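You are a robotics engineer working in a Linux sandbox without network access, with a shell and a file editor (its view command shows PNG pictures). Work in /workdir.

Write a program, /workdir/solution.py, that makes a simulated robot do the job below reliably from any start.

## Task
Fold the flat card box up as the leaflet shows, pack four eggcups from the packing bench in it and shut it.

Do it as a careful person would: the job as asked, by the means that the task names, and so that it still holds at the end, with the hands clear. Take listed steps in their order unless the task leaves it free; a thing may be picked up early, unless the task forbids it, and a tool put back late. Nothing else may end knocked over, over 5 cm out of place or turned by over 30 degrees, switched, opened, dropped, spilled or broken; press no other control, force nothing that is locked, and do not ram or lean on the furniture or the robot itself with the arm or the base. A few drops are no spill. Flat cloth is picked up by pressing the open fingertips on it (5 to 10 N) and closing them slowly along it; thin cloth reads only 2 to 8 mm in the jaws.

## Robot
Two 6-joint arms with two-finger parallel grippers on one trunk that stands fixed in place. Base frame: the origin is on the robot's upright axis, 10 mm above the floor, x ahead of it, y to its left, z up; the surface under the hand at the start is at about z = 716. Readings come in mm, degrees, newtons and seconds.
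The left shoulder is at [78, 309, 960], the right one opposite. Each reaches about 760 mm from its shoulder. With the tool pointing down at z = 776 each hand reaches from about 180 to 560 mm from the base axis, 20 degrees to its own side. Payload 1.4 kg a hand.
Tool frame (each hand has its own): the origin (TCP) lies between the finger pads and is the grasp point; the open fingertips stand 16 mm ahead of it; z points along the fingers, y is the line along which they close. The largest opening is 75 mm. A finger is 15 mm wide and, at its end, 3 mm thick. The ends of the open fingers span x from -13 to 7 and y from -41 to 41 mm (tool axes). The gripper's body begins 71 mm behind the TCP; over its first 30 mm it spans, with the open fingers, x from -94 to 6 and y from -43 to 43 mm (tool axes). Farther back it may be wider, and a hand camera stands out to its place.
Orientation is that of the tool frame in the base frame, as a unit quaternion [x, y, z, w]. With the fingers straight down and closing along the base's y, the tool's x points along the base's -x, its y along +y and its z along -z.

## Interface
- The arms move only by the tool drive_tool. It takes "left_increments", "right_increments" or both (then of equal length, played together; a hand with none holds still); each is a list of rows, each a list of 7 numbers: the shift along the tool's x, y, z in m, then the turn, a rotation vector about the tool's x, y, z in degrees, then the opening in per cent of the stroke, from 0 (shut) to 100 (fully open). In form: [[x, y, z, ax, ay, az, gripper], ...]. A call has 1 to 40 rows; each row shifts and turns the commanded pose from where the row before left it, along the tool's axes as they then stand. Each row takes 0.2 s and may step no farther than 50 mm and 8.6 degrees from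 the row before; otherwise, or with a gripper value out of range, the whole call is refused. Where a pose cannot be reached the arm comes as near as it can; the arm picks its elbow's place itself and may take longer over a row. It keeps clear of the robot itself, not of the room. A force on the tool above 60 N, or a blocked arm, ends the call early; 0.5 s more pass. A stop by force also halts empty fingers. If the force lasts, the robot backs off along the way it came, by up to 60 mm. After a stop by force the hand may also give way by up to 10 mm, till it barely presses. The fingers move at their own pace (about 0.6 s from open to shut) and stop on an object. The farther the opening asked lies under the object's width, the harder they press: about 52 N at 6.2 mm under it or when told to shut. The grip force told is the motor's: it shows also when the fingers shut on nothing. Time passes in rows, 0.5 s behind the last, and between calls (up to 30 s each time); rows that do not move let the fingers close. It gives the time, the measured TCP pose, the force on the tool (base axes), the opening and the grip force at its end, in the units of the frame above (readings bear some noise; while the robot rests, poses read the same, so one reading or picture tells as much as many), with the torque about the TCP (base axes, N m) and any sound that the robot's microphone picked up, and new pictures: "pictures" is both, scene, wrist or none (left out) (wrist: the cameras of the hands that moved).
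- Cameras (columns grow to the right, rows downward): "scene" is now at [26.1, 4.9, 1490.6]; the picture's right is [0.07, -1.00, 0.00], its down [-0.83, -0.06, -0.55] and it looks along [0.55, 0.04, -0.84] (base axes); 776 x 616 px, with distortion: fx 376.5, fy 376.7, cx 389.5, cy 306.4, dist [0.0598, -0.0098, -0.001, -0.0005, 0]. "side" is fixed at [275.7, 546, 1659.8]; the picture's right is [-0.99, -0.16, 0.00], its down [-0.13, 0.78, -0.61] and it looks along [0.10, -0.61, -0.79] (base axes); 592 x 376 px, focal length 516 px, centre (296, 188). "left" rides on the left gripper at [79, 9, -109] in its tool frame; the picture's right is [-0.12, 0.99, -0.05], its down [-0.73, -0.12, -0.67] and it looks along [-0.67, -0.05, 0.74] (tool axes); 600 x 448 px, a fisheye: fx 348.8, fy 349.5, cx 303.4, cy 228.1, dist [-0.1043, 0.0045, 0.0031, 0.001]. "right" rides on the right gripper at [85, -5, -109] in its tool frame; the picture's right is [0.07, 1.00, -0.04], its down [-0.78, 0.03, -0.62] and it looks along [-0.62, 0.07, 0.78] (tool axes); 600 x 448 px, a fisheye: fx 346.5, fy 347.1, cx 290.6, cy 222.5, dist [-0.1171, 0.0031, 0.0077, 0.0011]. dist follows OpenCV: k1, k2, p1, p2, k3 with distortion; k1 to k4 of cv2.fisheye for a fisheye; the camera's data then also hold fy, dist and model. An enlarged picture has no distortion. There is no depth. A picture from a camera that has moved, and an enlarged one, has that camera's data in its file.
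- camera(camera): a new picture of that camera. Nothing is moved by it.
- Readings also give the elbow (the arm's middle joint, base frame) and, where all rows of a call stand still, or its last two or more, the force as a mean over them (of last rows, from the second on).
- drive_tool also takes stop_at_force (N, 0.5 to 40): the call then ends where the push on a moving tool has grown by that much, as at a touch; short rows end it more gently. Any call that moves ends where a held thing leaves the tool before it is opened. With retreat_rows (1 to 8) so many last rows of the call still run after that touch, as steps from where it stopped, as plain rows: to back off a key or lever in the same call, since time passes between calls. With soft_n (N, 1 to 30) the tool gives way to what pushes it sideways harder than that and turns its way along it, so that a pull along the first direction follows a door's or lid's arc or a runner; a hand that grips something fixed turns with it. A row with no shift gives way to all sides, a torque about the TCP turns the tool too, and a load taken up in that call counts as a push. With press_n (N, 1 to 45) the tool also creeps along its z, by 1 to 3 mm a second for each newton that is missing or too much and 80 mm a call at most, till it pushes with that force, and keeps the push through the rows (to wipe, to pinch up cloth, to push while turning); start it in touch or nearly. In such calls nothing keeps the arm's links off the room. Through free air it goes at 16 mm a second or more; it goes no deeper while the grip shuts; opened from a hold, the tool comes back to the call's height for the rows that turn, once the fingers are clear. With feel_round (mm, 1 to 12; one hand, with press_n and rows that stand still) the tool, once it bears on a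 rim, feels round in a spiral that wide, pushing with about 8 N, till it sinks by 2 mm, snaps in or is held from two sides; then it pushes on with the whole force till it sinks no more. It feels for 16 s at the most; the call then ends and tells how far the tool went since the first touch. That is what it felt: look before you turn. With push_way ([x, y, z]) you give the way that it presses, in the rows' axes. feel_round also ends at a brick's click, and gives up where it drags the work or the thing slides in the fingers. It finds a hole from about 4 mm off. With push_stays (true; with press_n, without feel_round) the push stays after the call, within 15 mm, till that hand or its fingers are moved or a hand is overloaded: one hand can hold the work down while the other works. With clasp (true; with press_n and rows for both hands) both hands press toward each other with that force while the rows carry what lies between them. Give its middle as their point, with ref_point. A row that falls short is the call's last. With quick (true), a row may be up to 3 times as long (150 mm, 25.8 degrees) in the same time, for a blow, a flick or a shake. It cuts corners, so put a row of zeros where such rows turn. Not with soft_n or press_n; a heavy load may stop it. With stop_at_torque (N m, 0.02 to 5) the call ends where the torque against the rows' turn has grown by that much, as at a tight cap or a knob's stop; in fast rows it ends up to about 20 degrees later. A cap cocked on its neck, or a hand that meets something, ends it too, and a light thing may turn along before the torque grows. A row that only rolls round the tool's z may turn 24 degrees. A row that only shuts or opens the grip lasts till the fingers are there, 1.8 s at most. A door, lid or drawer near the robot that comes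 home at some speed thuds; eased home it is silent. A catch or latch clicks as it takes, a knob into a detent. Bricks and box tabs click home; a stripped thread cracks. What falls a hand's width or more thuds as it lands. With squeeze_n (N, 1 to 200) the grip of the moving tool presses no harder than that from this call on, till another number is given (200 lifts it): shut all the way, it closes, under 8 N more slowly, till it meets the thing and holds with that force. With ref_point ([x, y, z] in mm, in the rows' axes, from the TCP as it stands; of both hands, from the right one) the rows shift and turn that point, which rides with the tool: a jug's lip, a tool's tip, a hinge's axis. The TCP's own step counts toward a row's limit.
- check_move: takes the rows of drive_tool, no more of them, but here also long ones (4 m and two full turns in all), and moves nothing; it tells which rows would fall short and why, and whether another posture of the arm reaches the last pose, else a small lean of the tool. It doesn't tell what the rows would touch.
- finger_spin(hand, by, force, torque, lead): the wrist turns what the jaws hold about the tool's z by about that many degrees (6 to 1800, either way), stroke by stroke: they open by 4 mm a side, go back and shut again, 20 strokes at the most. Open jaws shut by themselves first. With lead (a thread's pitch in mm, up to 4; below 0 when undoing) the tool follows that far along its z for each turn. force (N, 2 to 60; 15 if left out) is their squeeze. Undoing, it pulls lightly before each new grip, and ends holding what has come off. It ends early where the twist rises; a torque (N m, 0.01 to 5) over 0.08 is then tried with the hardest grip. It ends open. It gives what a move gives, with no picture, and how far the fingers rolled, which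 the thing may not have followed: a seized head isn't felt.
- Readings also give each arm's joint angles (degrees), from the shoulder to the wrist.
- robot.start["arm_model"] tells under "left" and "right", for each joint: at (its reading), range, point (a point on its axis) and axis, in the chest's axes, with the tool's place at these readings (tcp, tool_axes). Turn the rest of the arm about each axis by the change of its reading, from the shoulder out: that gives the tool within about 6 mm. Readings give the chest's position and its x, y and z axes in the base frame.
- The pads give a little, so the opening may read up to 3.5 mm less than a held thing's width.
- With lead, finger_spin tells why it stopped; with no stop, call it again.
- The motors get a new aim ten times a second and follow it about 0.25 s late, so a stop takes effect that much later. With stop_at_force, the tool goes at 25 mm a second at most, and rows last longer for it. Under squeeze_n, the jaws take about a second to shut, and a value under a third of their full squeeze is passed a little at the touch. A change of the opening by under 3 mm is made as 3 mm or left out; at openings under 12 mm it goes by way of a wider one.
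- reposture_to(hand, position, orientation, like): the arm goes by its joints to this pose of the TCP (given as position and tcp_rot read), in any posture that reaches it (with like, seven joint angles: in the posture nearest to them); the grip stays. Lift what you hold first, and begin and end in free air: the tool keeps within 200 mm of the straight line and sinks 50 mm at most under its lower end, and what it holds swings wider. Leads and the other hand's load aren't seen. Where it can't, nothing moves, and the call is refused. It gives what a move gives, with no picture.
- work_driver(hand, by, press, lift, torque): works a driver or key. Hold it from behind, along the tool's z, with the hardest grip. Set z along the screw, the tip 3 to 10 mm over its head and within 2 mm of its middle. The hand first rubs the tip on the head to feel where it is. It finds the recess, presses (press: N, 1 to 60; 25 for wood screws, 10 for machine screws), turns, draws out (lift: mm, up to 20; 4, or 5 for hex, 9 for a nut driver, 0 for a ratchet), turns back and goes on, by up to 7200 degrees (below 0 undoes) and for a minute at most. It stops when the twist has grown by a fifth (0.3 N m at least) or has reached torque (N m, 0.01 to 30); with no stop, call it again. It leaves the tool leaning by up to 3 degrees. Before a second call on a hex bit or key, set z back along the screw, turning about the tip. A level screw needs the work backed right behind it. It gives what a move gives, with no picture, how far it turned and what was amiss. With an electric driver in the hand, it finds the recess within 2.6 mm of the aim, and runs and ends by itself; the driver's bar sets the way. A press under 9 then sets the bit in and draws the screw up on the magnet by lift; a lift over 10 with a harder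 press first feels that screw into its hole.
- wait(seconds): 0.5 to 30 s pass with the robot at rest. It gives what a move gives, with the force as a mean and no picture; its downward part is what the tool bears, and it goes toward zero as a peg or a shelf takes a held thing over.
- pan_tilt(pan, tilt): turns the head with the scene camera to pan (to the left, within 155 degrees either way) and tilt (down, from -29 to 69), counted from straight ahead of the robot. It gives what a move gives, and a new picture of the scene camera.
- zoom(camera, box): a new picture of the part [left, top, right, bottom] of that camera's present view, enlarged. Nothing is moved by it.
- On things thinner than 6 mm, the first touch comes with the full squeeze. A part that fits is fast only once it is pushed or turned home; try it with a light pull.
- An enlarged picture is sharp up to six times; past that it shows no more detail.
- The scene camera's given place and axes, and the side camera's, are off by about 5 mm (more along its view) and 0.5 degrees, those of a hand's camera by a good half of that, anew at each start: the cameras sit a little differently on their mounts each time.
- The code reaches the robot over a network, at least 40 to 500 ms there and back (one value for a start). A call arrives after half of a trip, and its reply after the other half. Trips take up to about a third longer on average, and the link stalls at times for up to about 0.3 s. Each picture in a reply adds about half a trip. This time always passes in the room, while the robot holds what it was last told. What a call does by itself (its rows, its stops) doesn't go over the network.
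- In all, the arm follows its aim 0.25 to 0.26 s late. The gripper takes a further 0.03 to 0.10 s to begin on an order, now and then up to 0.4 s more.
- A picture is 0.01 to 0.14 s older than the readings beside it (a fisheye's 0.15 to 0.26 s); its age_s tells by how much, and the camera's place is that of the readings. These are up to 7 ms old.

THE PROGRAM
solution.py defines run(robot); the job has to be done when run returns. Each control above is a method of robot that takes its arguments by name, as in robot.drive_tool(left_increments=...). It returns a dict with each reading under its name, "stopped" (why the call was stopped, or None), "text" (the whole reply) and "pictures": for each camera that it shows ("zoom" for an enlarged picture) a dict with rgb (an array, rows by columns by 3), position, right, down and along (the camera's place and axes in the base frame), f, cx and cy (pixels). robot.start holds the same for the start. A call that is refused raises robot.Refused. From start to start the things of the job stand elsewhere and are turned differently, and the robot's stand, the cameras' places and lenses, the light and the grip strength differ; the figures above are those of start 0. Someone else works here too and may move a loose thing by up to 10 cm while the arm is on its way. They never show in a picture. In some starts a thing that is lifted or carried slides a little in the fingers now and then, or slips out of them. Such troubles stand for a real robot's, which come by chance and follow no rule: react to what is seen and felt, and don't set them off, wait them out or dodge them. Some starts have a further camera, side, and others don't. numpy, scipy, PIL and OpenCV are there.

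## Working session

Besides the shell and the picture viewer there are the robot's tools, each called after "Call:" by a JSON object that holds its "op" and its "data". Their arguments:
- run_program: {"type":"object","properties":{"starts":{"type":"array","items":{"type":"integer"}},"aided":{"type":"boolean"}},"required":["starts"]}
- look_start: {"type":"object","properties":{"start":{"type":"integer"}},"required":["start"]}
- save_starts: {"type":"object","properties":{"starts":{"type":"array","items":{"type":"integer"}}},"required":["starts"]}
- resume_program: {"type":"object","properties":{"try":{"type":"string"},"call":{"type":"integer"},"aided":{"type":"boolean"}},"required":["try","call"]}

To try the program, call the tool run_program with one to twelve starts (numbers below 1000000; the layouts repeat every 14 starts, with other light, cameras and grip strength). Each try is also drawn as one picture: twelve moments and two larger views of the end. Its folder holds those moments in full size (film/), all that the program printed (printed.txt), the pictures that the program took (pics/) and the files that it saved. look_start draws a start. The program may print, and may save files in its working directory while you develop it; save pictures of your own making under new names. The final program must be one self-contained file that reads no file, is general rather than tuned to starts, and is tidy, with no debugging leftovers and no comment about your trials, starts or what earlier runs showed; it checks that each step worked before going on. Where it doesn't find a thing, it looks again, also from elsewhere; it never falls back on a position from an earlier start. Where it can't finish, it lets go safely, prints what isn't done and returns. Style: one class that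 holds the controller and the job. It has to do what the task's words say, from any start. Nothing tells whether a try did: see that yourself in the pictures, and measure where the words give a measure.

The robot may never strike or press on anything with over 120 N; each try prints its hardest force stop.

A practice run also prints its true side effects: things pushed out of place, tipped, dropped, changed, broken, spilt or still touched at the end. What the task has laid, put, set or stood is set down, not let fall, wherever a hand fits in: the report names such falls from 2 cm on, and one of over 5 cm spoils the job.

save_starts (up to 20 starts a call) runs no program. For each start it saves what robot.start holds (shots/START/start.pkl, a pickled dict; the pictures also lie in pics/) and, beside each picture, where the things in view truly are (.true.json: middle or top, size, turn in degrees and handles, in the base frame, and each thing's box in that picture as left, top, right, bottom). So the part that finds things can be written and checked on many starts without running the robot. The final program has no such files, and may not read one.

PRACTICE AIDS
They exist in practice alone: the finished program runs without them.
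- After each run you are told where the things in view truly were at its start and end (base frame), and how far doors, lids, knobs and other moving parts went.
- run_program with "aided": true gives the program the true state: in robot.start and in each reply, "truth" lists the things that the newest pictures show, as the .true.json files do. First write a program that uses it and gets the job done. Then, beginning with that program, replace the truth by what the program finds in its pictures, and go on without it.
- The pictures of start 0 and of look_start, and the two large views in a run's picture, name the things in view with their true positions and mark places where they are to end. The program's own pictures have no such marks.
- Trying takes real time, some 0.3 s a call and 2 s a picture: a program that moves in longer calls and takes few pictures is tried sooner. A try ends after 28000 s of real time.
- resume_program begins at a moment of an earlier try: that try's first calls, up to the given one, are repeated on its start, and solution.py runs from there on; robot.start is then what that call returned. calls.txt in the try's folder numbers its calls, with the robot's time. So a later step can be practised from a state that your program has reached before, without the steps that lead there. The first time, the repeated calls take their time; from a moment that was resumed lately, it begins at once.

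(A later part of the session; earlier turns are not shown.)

```bash
cd /workdir; grep -E 'PRINT|GAVE|False|checkpoint|seek' runs/124_start259/log.txt | cut -c1-200 | tail -60
```

```text
70 carry [284. -34.] [670. 270.] False
== checkpoint get_ready call 83 t 179.4 T[410 -264 732 2 t0] 
== checkpoint fetch_blank call 129 t 314.8 T[392 -11 732 4 t0] FS=50.8?
== checkpoint gauge_arms call 181 t 398.7 T[392 -11 732 4 t0] FS=50.8
== checkpoint break_creases call 293 t 682.9 T[388 -8 732 3 t0] inner=18.4? flap=21.3 FS=50.6? FW=19.5 NS=22.0 NW=23.0
== checkpoint raise_sides call 352 t 860.4 T[387 -10 732 3 t0] inner=18.3 flap=21.3? FS=89.6 FFE=-20.4 FBE=-22.4 FW=19.5? NS=93.0 NFE=-36.4 NBE=-36.4 NW=22.9?
== checkpoint tuck_ears call 408 t 1023.8 T[387 -10 732 3 t0] inner=18.3 flap=21.3? FS=88.5 FFE=87.9 FBE=86.0 FW=19.5? NS=86.9 NFE=85.9 NBE=86.4 NW=22.9?
== checkpoint fold_front call 448 t 1132.5 T[387 -14 732 3 t0] front=89.4 rim=88.1 inner=91.1 flap=21.3? FS=89.2 FFE=89.6 FBE=85.9 FW=19.5? NS=89.2 NFE=89.6 NBE=86.3 NW=22.9?
== checkpoint fold_back call 467 t 1191.0 T[387 -14 732 3 t0] front=89.4 rim=88.1 inner=91.1 back=4.9 flap=23.5? FS=89.2 FFE=89.6 FBE=86.0 FW=19.5? NS=89.2 NFE=89.6 NBE=86.5 NW=22.9?
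PRINT While trying to fold the lid's wings and flap: the far wing does not stay folded @ ['fold_lid', 'fold']
PRINT While trying to fold the lid's wings and flap: the far wing does not stay folded @ ['fold_lid', 'fold']
PRINT While trying to fold the lid's wings and flap: the far wing does not stay folded @ ['fold_lid', 'fold']
PRINT While trying to fold the lid's wings and flap: the far wing does not stay folded @ ['fold_lid', 'fold']
GAVE UP fold_lid
```

```bash
cd /workdir; cat src/f_job*
```

```text
    # ------------------------------------------------------------------ the job

    def calibrate(self, hand, spots):
        """Learns an arm's errors from pictures of the flat blank, taken over these spots in various postures."""
        side, obstacles, chance = -1 if hand == "left" else 1, self.obstacles(), np.random.default_rng(0)
        self.retire(OTHER[hand])
        for x, y in spots:
            for _ in range(60):
                toward = side * chance.uniform(0, 130)
                axes = down(toward + chance.uniform(-80, 80), chance.uniform(10, 45), toward)
                way = self.way((x, y, SAFE), axes, STROKE)
                if self.margin(hand, [way], obstacles) > 10:
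                    self.swing(hand, way)
                    self.fit(self.shoot(hand))
                    break

    def glances(self):
        """Pictures from the head, turned one way after another, with both hands out of view."""
        self.let_go()
        for head in ((0, 62), (15, 55), (-20, 55)):
            self.scene = self.shoot("scene", head=head)
            yield self.scene

    def seek_box(self):
        """Finds the box anywhere on the bench."""
        for picture in self.glances():
            self.find_box(picture)
            self.find_box(picture)
            if self.fit(picture)[0] and self.fit(self.overview())[0]:
                return
        raise RuntimeError("the box is not to be seen")

    def seek_cups(self):
        """Finds the four eggcups, and stands up one that has fallen over."""
        for _ in range(5):
            for picture in self.glances():
                self.cups = self.find_cups(picture)[:4]
                if len(self.cups) == 4:
                    return
            self.cups = self.find_cups(next(self.glances()))
            near = self.find_fallen_cup(self.scene, (450, 140), 310)[0]
            close = self.shoot("scene", np.tile(self.pixels(self.scene, near), 2) + (-75, -60, 75, 60))
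            middle, mouth, score = self.find_fallen_cup(close, near, 80)
            log("   seek", near, middle, mouth, score, np.array(self.both) * 10)  # DEV
            if score < 5:
                break
            room = np.min([cdist(PLACES, self.obstacles()[:, :2]).min(1),
                           *(PLACES @ normal[:2] - offset for normal, offset in self.edges)], 0)
            place = PLACES[np.argmax(np.minimum(room, 100) - np.abs(self.reach(PLACES) - 410) / 2)]
            self.stand_up(middle, mouth, np.r_[place, self.state[BOX[2]]])
        raise RuntimeError("four upright eggcups are not to be seen")

    def look(self, folds={}, *pictures):
        """Measures the box; if it is not where it was, looks again with the hands away, and then everywhere."""
        if not self.measure([self.overview(), *pictures], folds):
            self.let_go()
            folds = {"back": self.state[FOLD["back"]], **folds}
            if not self.measure([self.overview(), *pictures], folds):
                self.seek_box()
                self.measure([self.overview(), *pictures], folds)

    def get_ready(self):
        """find the things and stand the eggcups aside"""
        self.seek_box()
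        self.cups = self.find_cups(self.scene)[:4]
        self.gauge_mount("right")
        self.calibrate("right", [(0, -60), (60, 0), (-80, 20), (-80, -80), (0, -160), (60, -80)])
        self.calibrate("left", [(0, 180), (60, 180), (-60, 180), (-40, 100)])
        picture = next(self.glances())
        self.look()
        self.edges = [self.find_edge(picture, 0, np.array([300, 80, 0]), 0.25),
                      self.find_edge(picture, -90, np.array([520, 300, 0]), 0.6)]
        self.paper = self.find_paper(picture)
        self.home = np.array([np.clip(self.paper[np.abs(self.paper[:, 1] + 75) < 285, 0].min() - 175, 370, 398), -5, 0])
        self.seek_cups()
        self.clear_cups()

    def reach(self, places):
        """How far places on the bench are from the left shoulder."""
        return np.linalg.norm(places - self.model["left"]["point"][0, :2], axis=1)

    def fetch_blank(self):
        """slide the blank between the hands"""
        name = "far side" if self.spot(81, -50)[0] < 505 else "near side"
        for least in (RAISED, 46):
            self.break_crease(name, least)
        self.shift(self.home)

    def gauge_arms(self):
        """gauge the arms over the blank"""
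        for hand, spots in (("right", [(0, -300), (-60, -220), (80, -220), (90, -60), (90, 60), (0, 60), (-90, 60),
                                       (-90, -60), (0, -140), (0, -300)]),
                            ("left", [(0, 160), (-90, 100), (-90, -20), (0, -160), (90, -60), (90, 60), (90, 120),
                                      (0, 60), (0, -80), (0, 160)])):
            self.retire(OTHER[hand])
            self.gauge_mount(hand)
            self.calibrate(hand, spots)
        self.forget(np.r_[np.arange(BOX[0]), BOX[2]], 0)

    def unfitness(self, places):
        """How bad places are for eggcups: in the way of box or hands, near the leaflet or an edge, or far off."""
        x, y = (places - self.home[:2]).T
        depths = [0 * x, np.minimum(np.interp(y, (40, 90), (225, 200)) - x, 365 - y)]
        for *middle, angle in np.linspace(self.state[BOX[[0, 1, 3]]], self.home, 6)[1:]:
            x, y = ((places - middle) @ turn(angle * EZ)[:2, :2]).T
            depths.append(np.minimum(175 - np.abs(x), 240 - y))
        reach = self.reach(places)
        return (np.max(depths, 0) + np.maximum(70 - cdist(places, self.paper).min(1), 0)
                + 5 * sum(np.maximum(offset + 50 - places @ normal[:2], 0) for normal, offset in self.edges)
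                + np.maximum(reach - 625, 0) + np.abs(reach - 350) / 100)

    def clear_cups(self):
        """Stands the eggcups on a free part of the bench, as far as they are not there."""
        for _ in range(12):
            feet, unfitness = np.array(self.cups)[:, :2], self.unfitness(PLACES)
            for i in np.argsort(-feet[:, 0]):
                costs = unfitness + 2 * np.maximum(78 - cdist(PLACES, np.delete(feet, i, 0)).min(1), 0)
                if self.unfitness(feet)[i] > costs.min() + 15:
                    break
            else:
                return
            place = np.r_[PLACES[costs.argmin()], self.state[BOX[2]]]
            if self.carry(self.cups.pop(i), place):
                self.cups.append(place)
            else:
                self.seek_cups()
        raise RuntimeError("no room could be cleared on the bench")

    def shift(self, place, slack=1.0):
        """Slides the box to a place (x, y, turn), unless it is there."""
        for again in range(5):
            if (np.abs(self.state[BOX[[0, 1, 3]]] - place) < (slack + again / 4) * np.array([8, 12, 3])).all():
                return
            self.let_go()
            self.drag(place)
            self.retire("right")
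            self.look({name: self.state[FOLD[name]] for name in ("near side", "far side")
                       if 40 < self.state[FOLD[name]] < 75})
        raise RuntimeError("the box does not slide to its place")

    def let_go(self):
        """Sets down what is held and takes the hands away, the one that presses harder last."""
        for hand in sorted(HANDS, key=lambda hand: -self.force[hand][2]):
            way, opening = self.here(hand), self.reply[hand + "_opening"]
            if self.laden and hand == "left":
                self.move({hand: [way._replace(point=np.r_[way.point[:2], self.state[BOX[2]] + 18])]}, 6)
                self.laden = False
            if opening > way.grip + 1:
                self.move({hand: [self.here(hand)._replace(force=share * way.force) for share in (0.7, 0.4, 0)]})
                self.move({hand: [self.here(hand)._replace(grip=min(STROKE, opening + 15))] * 3}, squeeze_n=200)
            self.retire(hand)

    def fold(self, hand, name, least, folds, act, pin=None):
        """Repeats an act, with the other hand holding at pin, until the pictures show a crease's least angle."""
        for again in range(5):
            if self.state[FOLD[name]] >= least * (1 - 0.025 * max(0, again - 1)):
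                return
            if again == 4:
                raise RuntimeError(f"the {name} does not stay folded")
            try:
                if pin:
                    self.pin(OTHER[hand], *pin)
                act(again)
            except RuntimeError as trouble:
                print(f"While folding the {name}: {trouble}")
                self.let_go()
            self.look(folds, *[self.view(hand, name, folds)] if name != "back" else [])

    def view(self, hand, name, folds):
        """A hand's picture of a panel from above and, if it can be had, from outside; the hand then goes away."""
        def sight(option):
            return down(*option) @ (-0.33, 0, 0.94)

        def hover(option):
            return [self.way(target - 250 * sight(option) + down(*option) @ (-82, 0, 125), down(*option), STROKE)]

        out = heading(FLAPS[name][0]) if name in FLAPS else np.zeros(3)
        target = self.card(name, (*np.mean(PANELS[name][3], 0), 0), **folds)[0] * (1, 1, 0) - 15 * out + 15 * EZ
        ahead = bearing(self.spot(*target) - self.model[hand]["point"][0]) - self.state[BOX[3]]
        options = product(ahead + np.arange(-100, 101, 25), (0, 12, 24, 36), (ahead - 60, ahead, ahead + 60))
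        options = sorted(options, key=lambda option: np.linalg.norm(sight(option) + EZ + 0.4 * out))
        self.rise(hand, 90)
        self.swing(hand, *hover(self.choose(hand, options, hover, 6)))
        picture = self.shoot(hand)
        self.retire(hand)
        return picture

    def side_stands(self):
        """Tells whether there is a side to slide the box by."""
        return max(self.state[FOLD["near side"]], self.state[FOLD["far side"]]) > 44

    def survey(self):
        """Takes the hands away and puts the eggcups and the box back if they have been moved."""
        self.seek_cups()
        self.look()
        self.clear_cups()
        if self.side_stands():
            self.shift(self.home, 2)
        self.retire("left")

    def pin(self, hand, x, y):
        """Has one hand hold the box down, unless it does so."""
        if self.force[hand][2] > -20 or np.linalg.norm(self.here(hand).point - self.spot(x, y)) > 20:
            self.survey()
            self.hold(hand, x, y)

    def inset(self, x, y):
        """How far a point of the box frame lies within the bench's near edge."""
        normal, offset = self.edges[0]
        return self.spot(x, y) @ normal - offset

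    def break_crease(self, name, least=RAISED):
        """Raises a flat panel's edge so far that a finger can get behind it."""
        def act(again):
            ledge = self.inset(*crease + FLAPS[name][1] * heading(FLAPS[name][0])[:2])
            if -6 < ledge < 18 and self.side_stands():                   # a finger would pinch the bench's edge
                self.shift(self.state[BOX[[0, 1, 3]]] + (27 - ledge, 0, 0))
            if self.inset(*crease) > 17:
                self.let_go()
                self.prise(hand, name, crease, again)
            elif self.state[FOLD[name]] < RAISED:
                self.lift(hand, name)
            else:
                self.bend(hand, name, 108)

        x, y = PANELS[name][1]
        y = {"inner": 138, "far side": -70, "near side": -40, "far wing": -230, "near wing": -230}.get(name, y)
        hand, crease = "left" if y > 0 else "right", (x or np.clip(55 - self.inset(0, y), 0, 40), y)
        self.fold(hand, name, least, {name: least + 13}, act)

    def break_creases(self):
        """lift the blank's edges off the bench"""
        for name in ("inner", "far side", "far wing", "flap", "near side", "near wing"):
            self.shift(self.home, 1.8)
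            self.break_crease(name)

    def raise_sides(self):
        """raise the sides"""
        for side in ("far", "near"):
            name = side + " side"
            self.shift(self.home, 1.5)
            self.break_crease(name)
            self.fold("right", name, 86, {name: 90, side + " front ear": -28, side + " back ear": -28},
                      lambda again: self.bend("right", name, 150 + 3 * again, 11 + 2 * again, 10))

    def tuck_ears(self):
        """tuck the ears in"""
        self.home[0] = max(self.home[0], 382)                            # the near ears need room from the trunk
        for hand, end, along, pin in (("right", "back", -1, (10, 30)), ("left", "front", 1, (-8, -18))):
            self.shift(self.home, 1.8)
            for side, across in (("far", 1), ("near", -1)):
                name = f"{side} {end} ear"
                self.fold(hand, name, 72, {side + " side": 87, name: 85},
                          lambda again: self.tuck(hand, across, along), pin)

    def fold_front(self):
        """raise the front wall and roll the inner wall into its slots"""
        def act(again):
            if self.state[FOLD["rim"]] + self.state[FOLD["inner"]] < 43:
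                self.raise_front("left")
            else:
                self.crease_hem("left")

        pin, hem = (-8, -18), [FOLD[name] for name in ("front", "rim", "inner")]
        if not self.clicks:
            self.look()
            self.shift(self.home, 1.8)
            self.fold("left", "front", 35, {"front": 47, "inner": self.state[FOLD["inner"]]}, act, pin)
            self.fold("left", "inner", 38, {"front": 47, "inner": 48}, lambda again: self.crease_hem("left"), pin)
            self.pin("right", *pin)
            self.forget(hem, 6, (52, 35, 70))                            # how it stands if it springs open again
            self.roll_hem()
            self.latch_hem()
        if not self.clicks:
            raise RuntimeError("the tabs have not clicked into their slots")
        self.forget(hem + [FOLD[side + part] for side in ("far", "near") for part in (" side", " front ear")], 1, 90)

    def lift_lid(self):
        """raise the lid off the bench"""
        self.let_go()
        self.look({"back": 9})
        self.fold("right", "back", 6, {"back": 17}, lambda again: self.swing_back(25), (0, 5))

    def fold_back(self):
        """fold the back wall"""
        if self.inset(0, 0) < 80:
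            self.home[:2] = min(435, self.edges[0][1] + 100), -15
            self.shift(self.home)
        self.break_crease("flap")
        self.pin("left", 0, 5)
        self.swing_back(0)
        self.retire("right")
        self.look({"back": 7})

    def fold_lid(self):
        """fold the lid's wings and flap"""
        for name in ("far wing", "near wing", "flap"):
            self.break_crease(name)
        for name in ("far wing", "near wing"):
            self.fold("right", name, 91, {name: 95}, lambda again: self.bend("right", name, 165, 6, 0.5 + again))
        self.fold("right", "flap", 45, {"flap": 58}, lambda again: self.bend("right", "flap", 105))

    def pack(self):
        """set the four eggcups in the box"""
        for _ in range(9):
            self.seek_cups()
            self.look()
            self.cups.sort(key=lambda cup: (self.packed(cup), cup[0]))
            if self.packed(self.cups[0]):
                return
            cup = self.cups.pop(0)
            self.carry(cup, max((self.spot(x, y, THICK) for x in (36, -36) for y in (-37, 31)),
                                key=lambda spot: min(60, *(np.linalg.norm(spot - other) for other in self.cups))))
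        raise RuntimeError("not all eggcups stand in the box")

    def is_shut(self):
        """Finds how far the lid has come over or sprung back; tells whether it is shut."""
        self.let_go()
        lid = [FOLD["back"], FOLD["lid"], FOLD["flap"]]
        ajar, over = [self.state[lid], (33, 4, 60), (45, 22, 60), (50, 45, 60)], [(88, 80, 80), (88, 94, 85)]
        for _ in range(2):
            picture, state, doubt, fits = self.overview(), self.state, self.doubt, []
            in_sight = any(map(self.packed, self.find_cups(picture, self.spot(0, 0), 110, 0.3)))
            for folds in ajar if in_sight else over:
                self.state, self.doubt = state.copy(), doubt.copy()
                self.forget(lid, 5, folds)
                self.forget(BOX[[0, 1, 3]], (8, 8, 3))
                found, sought = self.fit(picture)
                fits.append((found / max(sought, 1), self.state, self.doubt))
                log("   lid", folds, found, sought, self.state[[FOLD["back"], FOLD["lid"], FOLD["flap"]]])  # DEV
            share, self.state, self.doubt = max(fits, key=lambda fit: fit[0])
            if share:
                return self.state[FOLD["back"]] + self.state[FOLD["lid"]] > 173
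            self.seek_box()
        raise RuntimeError("the lid is not to be seen")

    def shut(self):
        """shut the lid"""
        if not self.is_shut():
            self.shift(self.home, 2.5)
            self.bring_lid()
            self.tuck_flap()
            if not self.is_shut():
                raise RuntimeError("the lid does not stay shut")

    def attempt(self, step):
        """Does a step of the job, starting it afresh after a trouble; tells whether it is done."""
        for _ in range(4):
            try:
                step()
                return True
            except Exception as trouble:
                print(f"While trying to {step.__doc__}: {trouble}")
                with suppress(Exception):
                    self.let_go()
        return False

    def work(self):
        """Does the steps in their order, and says which are not done if one fails."""
        steps = [self.get_ready, self.fetch_blank, self.gauge_arms, self.break_creases, self.raise_sides,
                 self.tuck_ears, self.fold_front, self.fold_back, self.fold_lid, self.lift_lid, self.pack, self.shut]
        while steps and self.attempt(steps[0]):
            steps.pop(0)
        print("Not done: " + "; ".join(step.__doc__ for step in steps) if steps else "The box is packed and shut.")
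```

```bash
cd /workdir; awk '/checkpoint fold_back/{f=1} f' runs/124_start259/log.txt | cut -c1-220 | head -90; ls runs/124_start259 runs/124_start259/film
```

```text
== checkpoint fold_back call 467 t 1191.0 T[387 -14 732 3 t0] front=89.4 rim=88.1 inner=91.1 back=4.9 flap=23.5? FS=89.2 FFE=89.6 FBE=86.0 FW=19.5? NS=89.2 NFE=89.6 NBE=86.5 NW=22.9?
471 LOOK s239/309 [389.3 -14.6   2.3] err [ 2.3 -0.6 -0.7] 
475 LOOK s103/193 [392.5 -18.2   2.1] err [ 5.9 -4.1 -1. ] back=-1(6) 
    . 478 torque 145 u -3.4 v -18 z 33.5 Fu -4.8 Fv 2.5 Fz -3.9 g 50.0 3 T[387 -14 741 3 t6] front=89.4? rim=88.1? inner=91.1 back=5.9 flap=23.5 FS=89.2 FFE=89.6? FBE=85.9 FW=96.7 NS=89.2 NFE=89.6? NBE=86.3 NW=22.9
    . 480 bent u -14.0 v -19 z 9.6 Fu -3.7 Fv 1.0 Fz -10.8 g 50.0 2 T[387 -14 741 3 t6] front=89.4? rim=88.1? inner=91.1 back=6.0 flap=23.5 FS=89.2 FFE=89.6? FBE=85.9 FW=158.0 NS=89.2 NFE=89.6? NBE=86.3 NW=22.9
    . 481 off u 13.5 v -20 z 27.4 Fu 0.2 Fv 1.2 Fz -2.4 g 49.6 0 T[387 -14 741 3 t6] front=89.4? rim=88.1? inner=91.1 back=6.0 flap=23.5 FS=89.2 FFE=89.6? FBE=85.9 FW=82.5 NS=89.2 NFE=89.6? NBE=86.3 NW=22.9
487 LOOK s102/188 r48/77 [392.3 -17.3   1.9] err [ 5.7 -3.1 -1.1] back=-1(6) FW=83(82) 
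491 LOOK s215/308 [389.4 -13.8   2. ] err [ 2.4 -0.8 -1. ] 
495 LOOK s101/183 [394.4 -12.    0.1] err [ 6.6  0.1 -1.8] back=-0(8) 
    . 498 torque 145 u -29.8 v -11 z 25.5 Fu -2.6 Fv 1.0 Fz -2.2 g 49.8 1 T[388 -13 744 2 t8] front=89.4? rim=88.0? inner=91.2 back=8.3 flap=23.5 FS=89.2 FFE=89.6? FBE=85.9 FW=145.3 NS=89.2 NFE=89.6? NBE=86.3 NW=22.9
   !! gap 11 trunk 110
    . 500 bent u -58.8 v -16 z 3.9 Fu -0.2 Fv 1.0 Fz -11.5 g 49.6 0 T[388 -13 744 2 t8] front=89.4? rim=88.0? inner=91.2 back=8.3 flap=23.5 FS=89.2 FFE=89.6? FBE=85.9 FW=84.5 NS=89.2 NFE=89.6? NBE=86.3 NW=22.9
   !! gap 11 trunk 110
    . 501 off u 6.2 v -16 z 27.0 Fu 0.2 Fv 0.2 Fz -0.0 g 49.6 0 T[388 -13 744 2 t8] front=89.4? rim=88.0? inner=91.2 back=8.3 flap=23.5 FS=89.2 FFE=89.6? FBE=85.9 FW=67.5 NS=89.2 NFE=89.6? NBE=86.3 NW=22.9
507 LOOK s101/183 r71/76 [394.4 -11.6   0.1] err [ 6.6  0.8 -1.8] back=-0(8) FW=68(67) 
511 LOOK s152/270 [390.6 -11.6   1.7] err [ 2.6 -0.6 -0.3] 
515 LOOK s86/183 [395.6 -10.3  -0.6] err [ 7.3  1.1 -2.4] back=-0(9) 
    . 518 torque 145 u -30.5 v -10 z 25.8 Fu -2.5 Fv 0.6 Fz -1.5 g 49.8 1 T[388 -12 746 2 t9] front=89.4? rim=88.0? inner=91.2 back=9.4 flap=23.5 FS=89.2 FFE=89.6? FBE=85.8 FW=145.8 NS=89.2 NFE=89.6? NBE=86.2 NW=22.9
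   !! gap 12 trunk 111
    . 520 bent u -59.4 v -16 z 3.8 Fu -0.1 Fv 0.9 Fz -10.9 g 49.6 0 T[388 -12 746 2 t9] front=89.4? rim=88.0? inner=91.2 back=9.4 flap=23.4 FS=89.2 FFE=89.6? FBE=85.8 FW=85.2 NS=89.2 NFE=89.6? NBE=86.2 NW=22.9
   !! gap 12 trunk 111
    . 521 off u 7.3 v -15 z 26.7 Fu 0.2 Fv -0.2 Fz 1.0 g 49.6 0 T[388 -12 746 2 t9] front=89.4? rim=88.0? inner=91.2 back=9.4 flap=23.4 FS=89.2 FFE=89.6? FBE=85.8 FW=66.0 NS=89.2 NFE=89.6? NBE=86.2 NW=22.9
527 LOOK s79/165 r67/75 [395.5 -10.   -0.5] err [ 7.2  1.4 -2.3] back=0(9) FW=69(67) 
531 LOOK s152/268 [390.8 -10.4   1.4] err [ 2.8 -0.4 -0.6] 
535 LOOK s72/165 [395.9 -11.   -0.7] err [ 7.7 -0.4 -2. ] back=-0(10) 
    . 538 torque 145 u -29.8 v -9 z 26.0 Fu -2.4 Fv 0.5 Fz -1.2 g 49.8 1 T[388 -11 746 1 t10] front=89.4? rim=88.0? inner=91.2 back=9.7 flap=23.4 FS=89.2 FFE=89.6? FBE=85.8 FW=144.4 NS=89.2 NFE=89.6? NBE=86.2 NW=22.9
   !! gap 14 trunk 111
    . 540 bent u -50.2 v -13 z 3.7 Fu -1.0 Fv 0.0 Fz -9.4 g 49.6 0 T[388 -11 746 1 t10] front=89.4? rim=88.0? inner=91.2 back=9.7 flap=23.4 FS=89.2 FFE=89.6? FBE=85.8 FW=92.1 NS=89.2 NFE=89.6? NBE=86.2 NW=22.9
   !! gap 14 trunk 111
    . 541 off u 6.2 v -14 z 28.0 Fu 0.5 Fv -0.0 Fz -0.5 g 49.6 0 T[388 -11 746 1 t10] front=89.4? rim=88.0? inner=91.2 back=9.7 flap=23.4 FS=89.2 FFE=89.6? FBE=85.8 FW=67.4 NS=89.2 NFE=89.6? NBE=86.2 NW=22.9
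547 LOOK s82/161 r69/75 [395.4  -9.7  -0.7] err [ 7.1  0.9 -2. ] back=-0(10) FW=73(72) 
PRINT While trying to fold the lid's wings and flap: the far wing does not stay folded @ ['fold_lid', 'fold']
551 LOOK s148/257 [390.9  -9.2   1.1] err [ 2.9 -0.2  0.1] 
555 LOOK s77/160 [396.4  -7.5  -1.7] err [ 7.7  1.2 -2.4] back=0(10) 
    . 558 torque 145 u -33.9 v -10 z 24.8 Fu -2.1 Fv 0.8 Fz -2.2 g 49.6 1 T[389 -9 747 1 t10] front=89.4? rim=88.0? inner=91.2 back=10.2 flap=23.4 FS=89.2 FFE=89.6? FBE=85.8 FW=149.8 NS=89.2 NFE=89.6? NBE=86.2 NW=22.9
   !! gap 12 trunk 110
    . 560 bent u -60.5 v -16 z 3.7 Fu 0.0 Fv 0.7 Fz -10.8 g 49.6 0 T[389 -9 747 1 t10] front=89.4? rim=88.0? inner=91.2 back=10.2 flap=23.4 FS=89.2 FFE=89.6? FBE=85.8 FW=92.1 NS=89.2 NFE=89.6? NBE=86.2 NW=22.9
   !! gap 12 trunk 110
    . 561 off u 6.4 v -14 z 26.4 Fu 0.7 Fv -0.1 Fz -0.1 g 49.6 0 T[389 -9 747 1 t10] front=89.4? rim=88.0? inner=91.2 back=10.2 flap=23.4 FS=89.2 FFE=89.6? FBE=85.8 FW=68.4 NS=89.2 NFE=89.6? NBE=86.2 NW=22.9
567 LOOK s77/163 r66/74 [397.   -7.5  -1.8] err [ 8.3  1.2 -2.5] back=0(10) FW=74(72) 
571 LOOK s152/256 [391.4  -7.5   0.2] err [ 2.4 -0.5  0.2] 
575 LOOK s79/164 [397.4  -6.   -2.5] err [ 8.2  1.6 -2.4] back=1(10) 
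    . 578 torque 145 u -35.8 v -9 z 23.8 Fu -2.0 Fv 0.2 Fz -0.7 g 49.8 1 T[389 -8 747 0 t10] front=89.4? rim=87.9? inner=91.3 back=10.1 flap=23.4 FS=89.2 FFE=89.6? FBE=85.7 FW=151.9 NS=89.2 NFE=89.6? NBE=86.1 NW=22.9
   !! gap 12 trunk 110
    . 580 bent u -61.8 v -15 z 3.9 Fu -0.0 Fv 0.7 Fz -11.9 g 49.4 0 T[389 -8 747 0 t10] front=89.4? rim=87.9? inner=91.3 back=10.1 flap=23.4 FS=89.2 FFE=89.6? FBE=85.7 FW=92.1 NS=89.2 NFE=89.6? NBE=86.1 NW=22.9
   !! gap 12 trunk 110
    . 581 off u 7.8 v -14 z 27.9 Fu 0.8 Fv 0.2 Fz -1.3 g 49.6 0 T[389 -8 747 0 t10] front=89.4? rim=87.9? inner=91.3 back=10.1 flap=23.4 FS=89.2 FFE=89.6? FBE=85.7 FW=67.6 NS=89.2 NFE=89.6? NBE=86.1 NW=22.9
587 LOOK s77/164 r46/74 [397.9  -5.9  -2.7] err [ 8.6  1.7 -2.6] back=1(10) FW=75(72) 
591 LOOK s151/256 [391.6  -6.3  -0.5] err [ 2.6 -0.3 -0.5] 
595 LOOK s81/164 [398.3  -4.3  -3.4] err [ 8.5  0.6 -2.7] back=1(10) 
    . 598 torque 145 u -34.5 v -8 z 25.0 Fu -1.8 Fv 0.4 Fz -2.1 g 49.6 1 T[390 -5 747 -1 t10] front=89.4? rim=87.9? inner=91.3 back=9.9 flap=23.4 FS=89.2 FFE=89.6? FBE=85.7 FW=150.4 NS=89.2 NFE=89.6? NBE=86.1 NW=22.9
   !! gap 11 trunk 109
    . 600 bent u -60.1 v -15 z 3.8 Fu 0.1 Fv 0.7 Fz -11.2 g 49.4 0 T[390 -5 747 -1 t10] front=89.4? rim=87.9? inner=91.3 back=9.9 flap=23.4 FS=89.2 FFE=89.6? FBE=85.7 FW=92.1 NS=89.2 NFE=89.6? NBE=86.1 NW=22.9
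   !! gap 11 trunk 109
    . 601 off u 7.6 v -15 z 26.9 Fu 0.7 Fv 0.3 Fz -1.5 g 49.6 0 T[390 -5 747 -1 t10] front=89.4? rim=87.9? inner=91.3 back=9.9 flap=23.4 FS=89.2 FFE=89.6? FBE=85.7 FW=67.8 NS=89.2 NFE=89.6? NBE=86.1 NW=22.9
607 LOOK s82/164 r53/74 [398.2  -4.5  -3.3] err [ 8.5  0.4 -2.6] back=0(10) FW=74(72) 
611 LOOK s161/266 [392.4  -4.4  -1.3] err [ 2.4 -0.4 -0.3] 
615 LOOK s104/189 [393.1  -2.1  -1.6] err [ 5.4 -1.  -1.7] 
    . 618 torque 145 u -32.2 v 16 z 24.4 Fu -2.0 Fv 0.2 Fz -0.8 g 51.2 0 T[388 -1 739 0 t5] front=89.4? rim=87.9? inner=91.3 back=5.0 flap=23.3 FS=89.2 FFE=89.6? FBE=85.7 FW=148.1 NS=91.5 NFE=89.6? NBE=88.2 NW=22.9
    . 620 bent u -60.6 v 9 z 3.7 Fu 0.3 Fv 0.8 Fz -10.8 g 50.8 0 T[388 -1 739 0 t5] front=89.4? rim=87.9? inner=91.3 back=4.8 flap=23.3 FS=89.2 FFE=89.6? FBE=85.7 FW=92.1 NS=91.5 NFE=89.6? NBE=86.7 NW=22.9
    . 621 off u 6.3 v 11 z 27.2 Fu 0.9 Fv 0.2 Fz -1.1 g 50.8 0 T[388 -1 739 0 t5] front=89.4? rim=87.9? inner=91.3 back=4.8 flap=23.3 FS=89.2 FFE=89.6? FBE=85.7 FW=67.2 NS=91.5 NFE=89.6? NBE=86.4 NW=22.9
627 LOOK s112/190 r87/91 [393.   -1.9  -1.6] err [ 5.3 -0.8 -1.7] FW=73(72) 
PRINT While trying to fold the lid's wings and flap: the far wing does not stay folded @ ['fold_lid', 'fold']
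631 LOOK s221/268 [386.3  -1.9  -1.2] err [ 2.3 -0.9 -1.2] 
635 LOOK s93/161 [389.7  -3.5  -1.8] err [ 6.  -2.6 -1.2] back=-1(6) 
    . 638 torque 145 u -33.9 v -7 z 24.9 Fu -1.9 Fv -0.0 Fz -0.7 g 51.2 0 T[384 -1 741 0 t7] front=89.4? rim=87.9? inner=91.3 back=6.5 flap=23.3 FS=89.2 FFE=89.6? FBE=85.5 FW=148.6 NS=91.5 NFE=89.6? NBE=86.2 NW=22.9
   !! gap 14 trunk 103
    . 640 bent u -61.4 v -13 z 3.8 Fu 0.3 Fv 0.2 Fz -10.1 g 50.8 0 T[384 -1 741 0 t7] front=89.4? rim=87.9? inner=91.3 back=6.5 flap=23.3 FS=89.2 FFE=89.6? FBE=85.5 FW=92.1 NS=91.5 NFE=89.6? NBE=86.2 NW=22.9
   !! gap 14 trunk 103
    . 641 off u 6.1 v -14 z 27.1 Fu 1.1 Fv 0.3 Fz -2.0 g 50.8 0 T[384 -1 741 0 t7] front=89.4? rim=87.9? inner=91.3 back=6.5 flap=23.3 FS=89.2 FFE=89.6? FBE=85.5 FW=65.7 NS=91.5 NFE=89.6? NBE=86.2 NW=22.9
647 LOOK s95/162 r47/76 [389.6  -3.3  -1.8] err [ 6.  -2.2 -1.4] back=-1(6) FW=72(72) 
651 LOOK s213/268 [386.4  -1.8  -1.2] err [ 2.4 -1.8 -1.2] 
655 LOOK s88/164 [391.6  -3.1  -2.6] err [ 6.9 -3.7 -1.6] back=-1(9) 
    . 658 torque 145 u -32.1 v -8 z 25.5 Fu -2.3 Fv -0.1 Fz -1.0 g 51.6 1 T[385 0 745 -1 t9] front=89.4? rim=87.8? inner=91.4 back=8.6 flap=23.2 FS=89.2 FFE=89.6? FBE=85.5 FW=144.9 NS=91.5 NFE=89.6? NBE=86.2 NW=22.9
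   !! gap 14 trunk 103
    . 660 bent u -60.8 v -14 z 3.6 Fu 0.1 Fv 0.5 Fz -11.6 g 51.2 0 T[385 0 745 -1 t9] front=89.4? rim=87.8? inner=91.4 back=8.6 flap=23.2 FS=89.2 FFE=89.6? FBE=85.5 FW=92.1 NS=91.5 NFE=89.6? NBE=86.2 NW=22.9
   !! gap 14 trunk 103
    . 661 off u 4.8 v -13 z 26.0 Fu 0.5 Fv -0.5 Fz 0.4 g 51.2 0 T[385 0 745 -1 t9] front=89.4? rim=87.8? inner=91.4 back=8.6 flap=23.2 FS=89.2 FFE=89.6? FBE=85.5 FW=64.4 NS=91.5 NFE=89.6? NBE=86.2 NW=22.9
667 LOOK s85/164 r39/76 [391.1  -3.   -2.5] err [ 6.3 -3.4 -1.2] back=-2(9) FW=73(72) 
671 LOOK s0/266 [391.1  -3.   -2.5] err [ 6.1 -5.  -1.5] LOST
672 LOOK s221/268 [387.3   0.5  -2.3] err [ 2.3 -1.5 -1.3] back=9() 
676 LOOK s98/188 [389.2   1.7  -2.3] err [ 7.  -2.1 -1.8] back=-1(7) 
    . 679 torque 145 u -31.2 v 16 z 24.6 Fu -2.1 Fv 0.3 Fz -1.6 g 51.6 1 T[382 4 741 -1 t7] front=89.4? rim=87.8? inner=91.4 back=6.5 flap=23.2 FS=89.1 FFE=89.6? FBE=85.5 FW=145.6 NS=91.5 NFE=89.6? NBE=86.3 NW=22.9
    . 681 bent u -60.3 v 8 z 3.6 Fu 0.1 Fv 0.8 Fz -11.3 g 51.2 0 T[382 4 741 -1 t6] front=89.4? rim=87.8? inner=91.4 back=6.3 flap=23.2 FS=89.1 FFE=89.6? FBE=85.5 FW=92.2 NS=91.5 NFE=89.6? NBE=86.3 NW=22.8
    . 682 off u 6.0 v 11 z 26.2 Fu 0.6 Fv -0.2 Fz -0.4 g 51.2 0 T[382 4 741 -1 t6] front=89.4? rim=87.8? inner=91.4 back=6.3 flap=23.2 FS=89.1 FFE=89.6? FBE=85.5 FW=64.1 NS=91.5 NFE=89.6? NBE=86.2 NW=22.8
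688 LOOK s109/186 r85/90 [388.3   2.9  -2.3] err [ 6.1 -0.9 -1.8] back=-0(6) FW=73(72) 
692 LOOK s221/267 [382.1   3.4  -1.7] err [ 3.1 -1.6 -0.7] 
696 LOOK s92/171 [386.1   1.3  -2.4] err [ 6.5 -3.  -1.3] back=-1(8) 
    . 699 torque 145 u -32.2 v -7 z 24.1 Fu -2.0 Fv -0.1 Fz -0.9 g 51.2 1 T[380 4 743 -1 t8] front=89.4? rim=87.8? inner=91.4 back=7.7 flap=23.2 FS=89.1 FFE=89.6? FBE=85.4 FW=147.7 NS=91.4 NFE=89.6? NBE=86.2 NW=22.8
   !! gap 14 trunk 98
runs/124_start259:
calls.txt
ck_break_creases.pkl
ck_fetch_blank.pkl
ck_fold_back.pkl
ck_fold_front.pkl
ck_gauge_arms.pkl
ck_get_ready.pkl
ck_raise_sides.pkl
ck_tuck_ears.pkl
film
film.png
log.txt
m037.pkl
m088.pkl
m094.pkl
m104.pkl
m108.pkl
m119.pkl
m129.pkl
m187.pkl
m193.pkl
m203.pkl
m207.pkl
m213.pkl
m223.pkl
m233.pkl
m237.pkl
m243.pkl
m253.pkl
m257.pkl
m263.pkl
m273.pkl
m277.pkl
m283.pkl
m293.pkl
m295.pkl
m299.pkl
m311.pkl
m315.pkl
m319.pkl
m331.pkl
m335.pkl
m339.pkl
m352.pkl
m364.pkl
m376.pkl
m380.pkl
m384.pkl
m396.pkl
m408.pkl
m409.pkl
m419.pkl
m430.pkl
m453.pkl
m457.pkl
m467.pkl
m471.pkl
m475.pkl
m487.pkl
m491.pkl
m495.pkl
m507.pkl
m511.pkl
m515.pkl
m527.pkl
m531.pkl
m535.pkl
m547.pkl
m551.pkl
m555.pkl
m567.pkl
m571.pkl
m575.pkl
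m587.pkl
m591.pkl
m595.pkl
m607.pkl
m611.pkl
m615.pkl
m627.pkl
m631.pkl
m635.pkl
m647.pkl
m651.pkl
m655.pkl
m667.pkl
m671.pkl
m672.pkl
m676.pkl
m688.pkl
m692.pkl
m696.pkl
m708.pkl
m712.pkl
m716.pkl
m728.pkl
m732.pkl
m736.pkl
m748.pkl
m752.pkl
m756.pkl
m768.pkl
m772.pkl
m776.pkl
m788.pkl
p005.pkl
p005_scene.jpg
p006.pkl
p006_scene.jpg
p009.pkl
p009_right.jpg
p010.pkl
p010_right.jpg
p011.pkl
p011_right.jpg
p013.pkl
p013_right.jpg
p015.pkl
p015_right.jpg
p017.pkl
p017_right.jpg
p019.pkl
p019_right.jpg
p021.pkl
p021_right.jpg
p023.pkl
p023_right.jpg
p027.pkl
p027_left.jpg
p029.pkl
p029_left.jpg
p031.pkl
p031_left.jpg
p033.pkl
p033_left.jpg
p036.pkl
p036_scene.jpg
p037.pkl
p037_scene.jpg
p038.pkl
p038_scene.jpg
p041.pkl
p041_left.jpg
p052.pkl
p052_left.jpg
p063.pkl
p063_left.jpg
p072.pkl
p072_scene.jpg
p075.pkl
p075_left.jpg
p088.pkl
p088_right.jpg
p094.pkl
p094_right.jpg
p102.pkl
p102_right.jpg
p104.pkl
p104_scene.jpg
p108.pkl
p108_right.jpg
p117.pkl
p117_right.jpg
p119.pkl
p119_scene.jpg
p129.pkl
p129_scene.jpg
p132.pkl
p132_right.jpg
p133.pkl
p133_right.jpg
p134.pkl
p134_right.jpg
p136.pkl
p136_right.jpg
p138.pkl
p138_right.jpg
p140.pkl
p140_right.jpg
p142.pkl
p142_right.jpg
p144.pkl
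p144_right.jpg
p146.pkl
p146_right.jpg
p148.pkl
p148_right.jpg
p150.pkl
p150_right.jpg
p152.pkl
p152_right.jpg
p154.pkl
p154_right.jpg
p159.pkl
p159_left.jpg
p160.pkl
p160_left.jpg
p161.pkl
p161_left.jpg
p163.pkl
p163_left.jpg
p165.pkl
p165_left.jpg
p167.pkl
p167_left.jpg
p169.pkl
p169_left.jpg
p171.pkl
p171_left.jpg
p173.pkl
p173_left.jpg
p175.pkl
p175_left.jpg
p177.pkl
p177_left.jpg
p179.pkl
p179_left.jpg
p181.pkl
p181_left.jpg
p187.pkl
p187_left.jpg
p193.pkl
p193_left.jpg
p201.pkl
p201_left.jpg
p203.pkl
p203_scene.jpg
p207.pkl
p207_right.jpg
p213.pkl
p213_right.jpg
p221.pkl
p221_right.jpg
p223.pkl
p223_scene.jpg
p233.pkl
p233_scene.jpg
p237.pkl
p237_right.jpg
p243.pkl
p243_right.jpg
p251.pkl
p251_right.jpg
p253.pkl
p253_scene.jpg
p257.pkl
p257_right.jpg
p263.pkl
p263_right.jpg
p271.pkl
p271_right.jpg
p273.pkl
p273_scene.jpg
p277.pkl
p277_right.jpg
p283.pkl
p283_right.jpg
p291.pkl
p291_right.jpg
p293.pkl
p293_scene.jpg
p294.pkl
p294_scene.jpg
p295.pkl
p295_scene.jpg
p299.pkl
p299_scene.jpg
p309.pkl
p309_right.jpg
p311.pkl
p311_scene.jpg
p314.pkl
p314_scene.jpg
p315.pkl
p315_scene.jpg
p319.pkl
p319_scene.jpg
p329.pkl
p329_right.jpg
p331.pkl
p331_scene.jpg
p334.pkl
p334_scene.jpg
p335.pkl
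p335_scene.jpg
p339.pkl
p339_scene.jpg
p350.pkl
p350_right.jpg
p352.pkl
p352_scene.jpg
p362.pkl
p362_right.jpg
p364.pkl
p364_scene.jpg
p374.pkl
p374_right.jpg
p376.pkl
p376_scene.jpg
p379.pkl
p379_scene.jpg
p380.pkl
p380_scene.jpg
p384.pkl
p384_scene.jpg
p394.pkl
p394_left.jpg
p396.pkl
p396_scene.jpg
p406.pkl
p406_left.jpg
p408.pkl
p408_scene.jpg
p409.pkl
p409_scene.jpg
p417.pkl
p417_left.jpg
p419.pkl
p419_scene.jpg
p428.pkl
p428_left.jpg
p430.pkl
p430_scene.jpg
p452.pkl
p452_scene.jpg
p453.pkl
p453_scene.jpg
p457.pkl
p457_scene.jpg
p467.pkl
p467_scene.jpg
p470.pkl
p470_scene.jpg
p471.pkl
p471_scene.jpg
p475.pkl
p475_scene.jpg
p485.pkl
p485_right.jpg
p487.pkl
p487_scene.jpg
p490.pkl
p490_scene.jpg
p491.pkl
p491_scene.jpg
p495.pkl
p495_scene.jpg
p505.pkl
p505_right.jpg
p507.pkl
p507_scene.jpg
p510.pkl
p510_scene.jpg
p511.pkl
p511_scene.jpg
p515.pkl
p515_scene.jpg
p525.pkl
p525_right.jpg
p527.pkl
p527_scene.jpg
p530.pkl
p530_scene.jpg
p531.pkl
p531_scene.jpg
p535.pkl
p535_scene.jpg
p545.pkl
p545_right.jpg
p547.pkl
p547_scene.jpg
p550.pkl
p550_scene.jpg
p551.pkl
p551_scene.jpg
p555.pkl
p555_scene.jpg
p565.pkl
p565_right.jpg
p567.pkl
p567_scene.jpg
p570.pkl
p570_scene.jpg
p571.pkl
p571_scene.jpg
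p575.pkl
p575_scene.jpg
p585.pkl
p585_right.jpg
p587.pkl
p587_scene.jpg
p590.pkl
p590_scene.jpg
p591.pkl
p591_scene.jpg
p595.pkl
p595_scene.jpg
p605.pkl
p605_right.jpg
p607.pkl
p607_scene.jpg
p610.pkl
p610_scene.jpg
p611.pkl
p611_scene.jpg
p615.pkl
p615_scene.jpg
p625.pkl
p625_right.jpg
p627.pkl
p627_scene.jpg
p630.pkl
p630_scene.jpg
p631.pkl
p631_scene.jpg
p635.pkl
p635_scene.jpg
p645.pkl
p645_right.jpg
p647.pkl
p647_scene.jpg
p650.pkl
p650_scene.jpg
p651.pkl
p651_scene.jpg
p655.pkl
p655_scene.jpg
p665.pkl
p665_right.jpg
p667.pkl
p667_scene.jpg
p670.pkl
p670_scene.jpg
p671.pkl
p671_scene.jpg
p672.pkl
p672_scene.jpg
p676.pkl
p676_scene.jpg
p686.pkl
p686_right.jpg
p688.pkl
p688_scene.jpg
p691.pkl
p691_scene.jpg
p692.pkl
p692_scene.jpg
p696.pkl
p696_scene.jpg
p706.pkl
p706_right.jpg
p708.pkl
p708_scene.jpg
p711.pkl
p711_scene.jpg
p712.pkl
p712_scene.jpg
p716.pkl
p716_scene.jpg
p726.pkl
p726_right.jpg
p728.pkl
p728_scene.jpg
p731.pkl
p731_scene.jpg
p732.pkl
p732_scene.jpg
p736.pkl
p736_scene.jpg
p746.pkl
p746_right.jpg
p748.pkl
p748_scene.jpg
p751.pkl
p751_scene.jpg
p752.pkl
p752_scene.jpg
p756.pkl
p756_scene.jpg
p766.pkl
p766_right.jpg
p768.pkl
p768_scene.jpg
p771.pkl
p771_scene.jpg
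p772.pkl
p772_scene.jpg
p776.pkl
p776_scene.jpg
p786.pkl
p786_right.jpg
p788.pkl
p788_scene.jpg
pics
printed.txt
solution.py
t037.pkl
t088.pkl
t094.pkl
t104.pkl
t108.pkl
t119.pkl
t129.pkl
t187.pkl
t193.pkl
t203.pkl
t207.pkl
t213.pkl
t223.pkl
t233.pkl
t237.pkl
t243.pkl
t253.pkl
t257.pkl
t263.pkl
t273.pkl
t277.pkl
t283.pkl
t293.pkl
t295.pkl
t299.pkl
t311.pkl
t315.pkl
t319.pkl
t331.pkl
t335.pkl
t339.pkl
t352.pkl
t364.pkl
t376.pkl
t380.pkl
t384.pkl
t396.pkl
t408.pkl
t409.pkl
t419.pkl
t430.pkl
t453.pkl
t457.pkl
t467.pkl
t471.pkl
t475.pkl
t487.pkl
t491.pkl
t495.pkl
t507.pkl
t511.pkl
t515.pkl
t527.pkl
t531.pkl
t535.pkl
t547.pkl
t551.pkl
t555.pkl
t567.pkl
t571.pkl
t575.pkl
t587.pkl
t591.pkl
t595.pkl
t607.pkl
t611.pkl
t615.pkl
t627.pkl
t631.pkl
t635.pkl
t647.pkl
t651.pkl
t655.pkl
t667.pkl
t671.pkl
t672.pkl
t676.pkl
t688.pkl
t692.pkl
t696.pkl
t708.pkl
t712.pkl
t716.pkl
t728.pkl
t732.pkl
t736.pkl
t748.pkl
t752.pkl
t756.pkl
t768.pkl
t772.pkl
t776.pkl
t788.pkl

runs/124_start259/film:
00_0s.png
01_72s.png
02_120s.png
03_254s.png
04_520s.png
05_725s.png
06_943s.png
07_1147s.png
08_1494s.png
09_1841s.png
10_1957s.png
11_2129s.png
```

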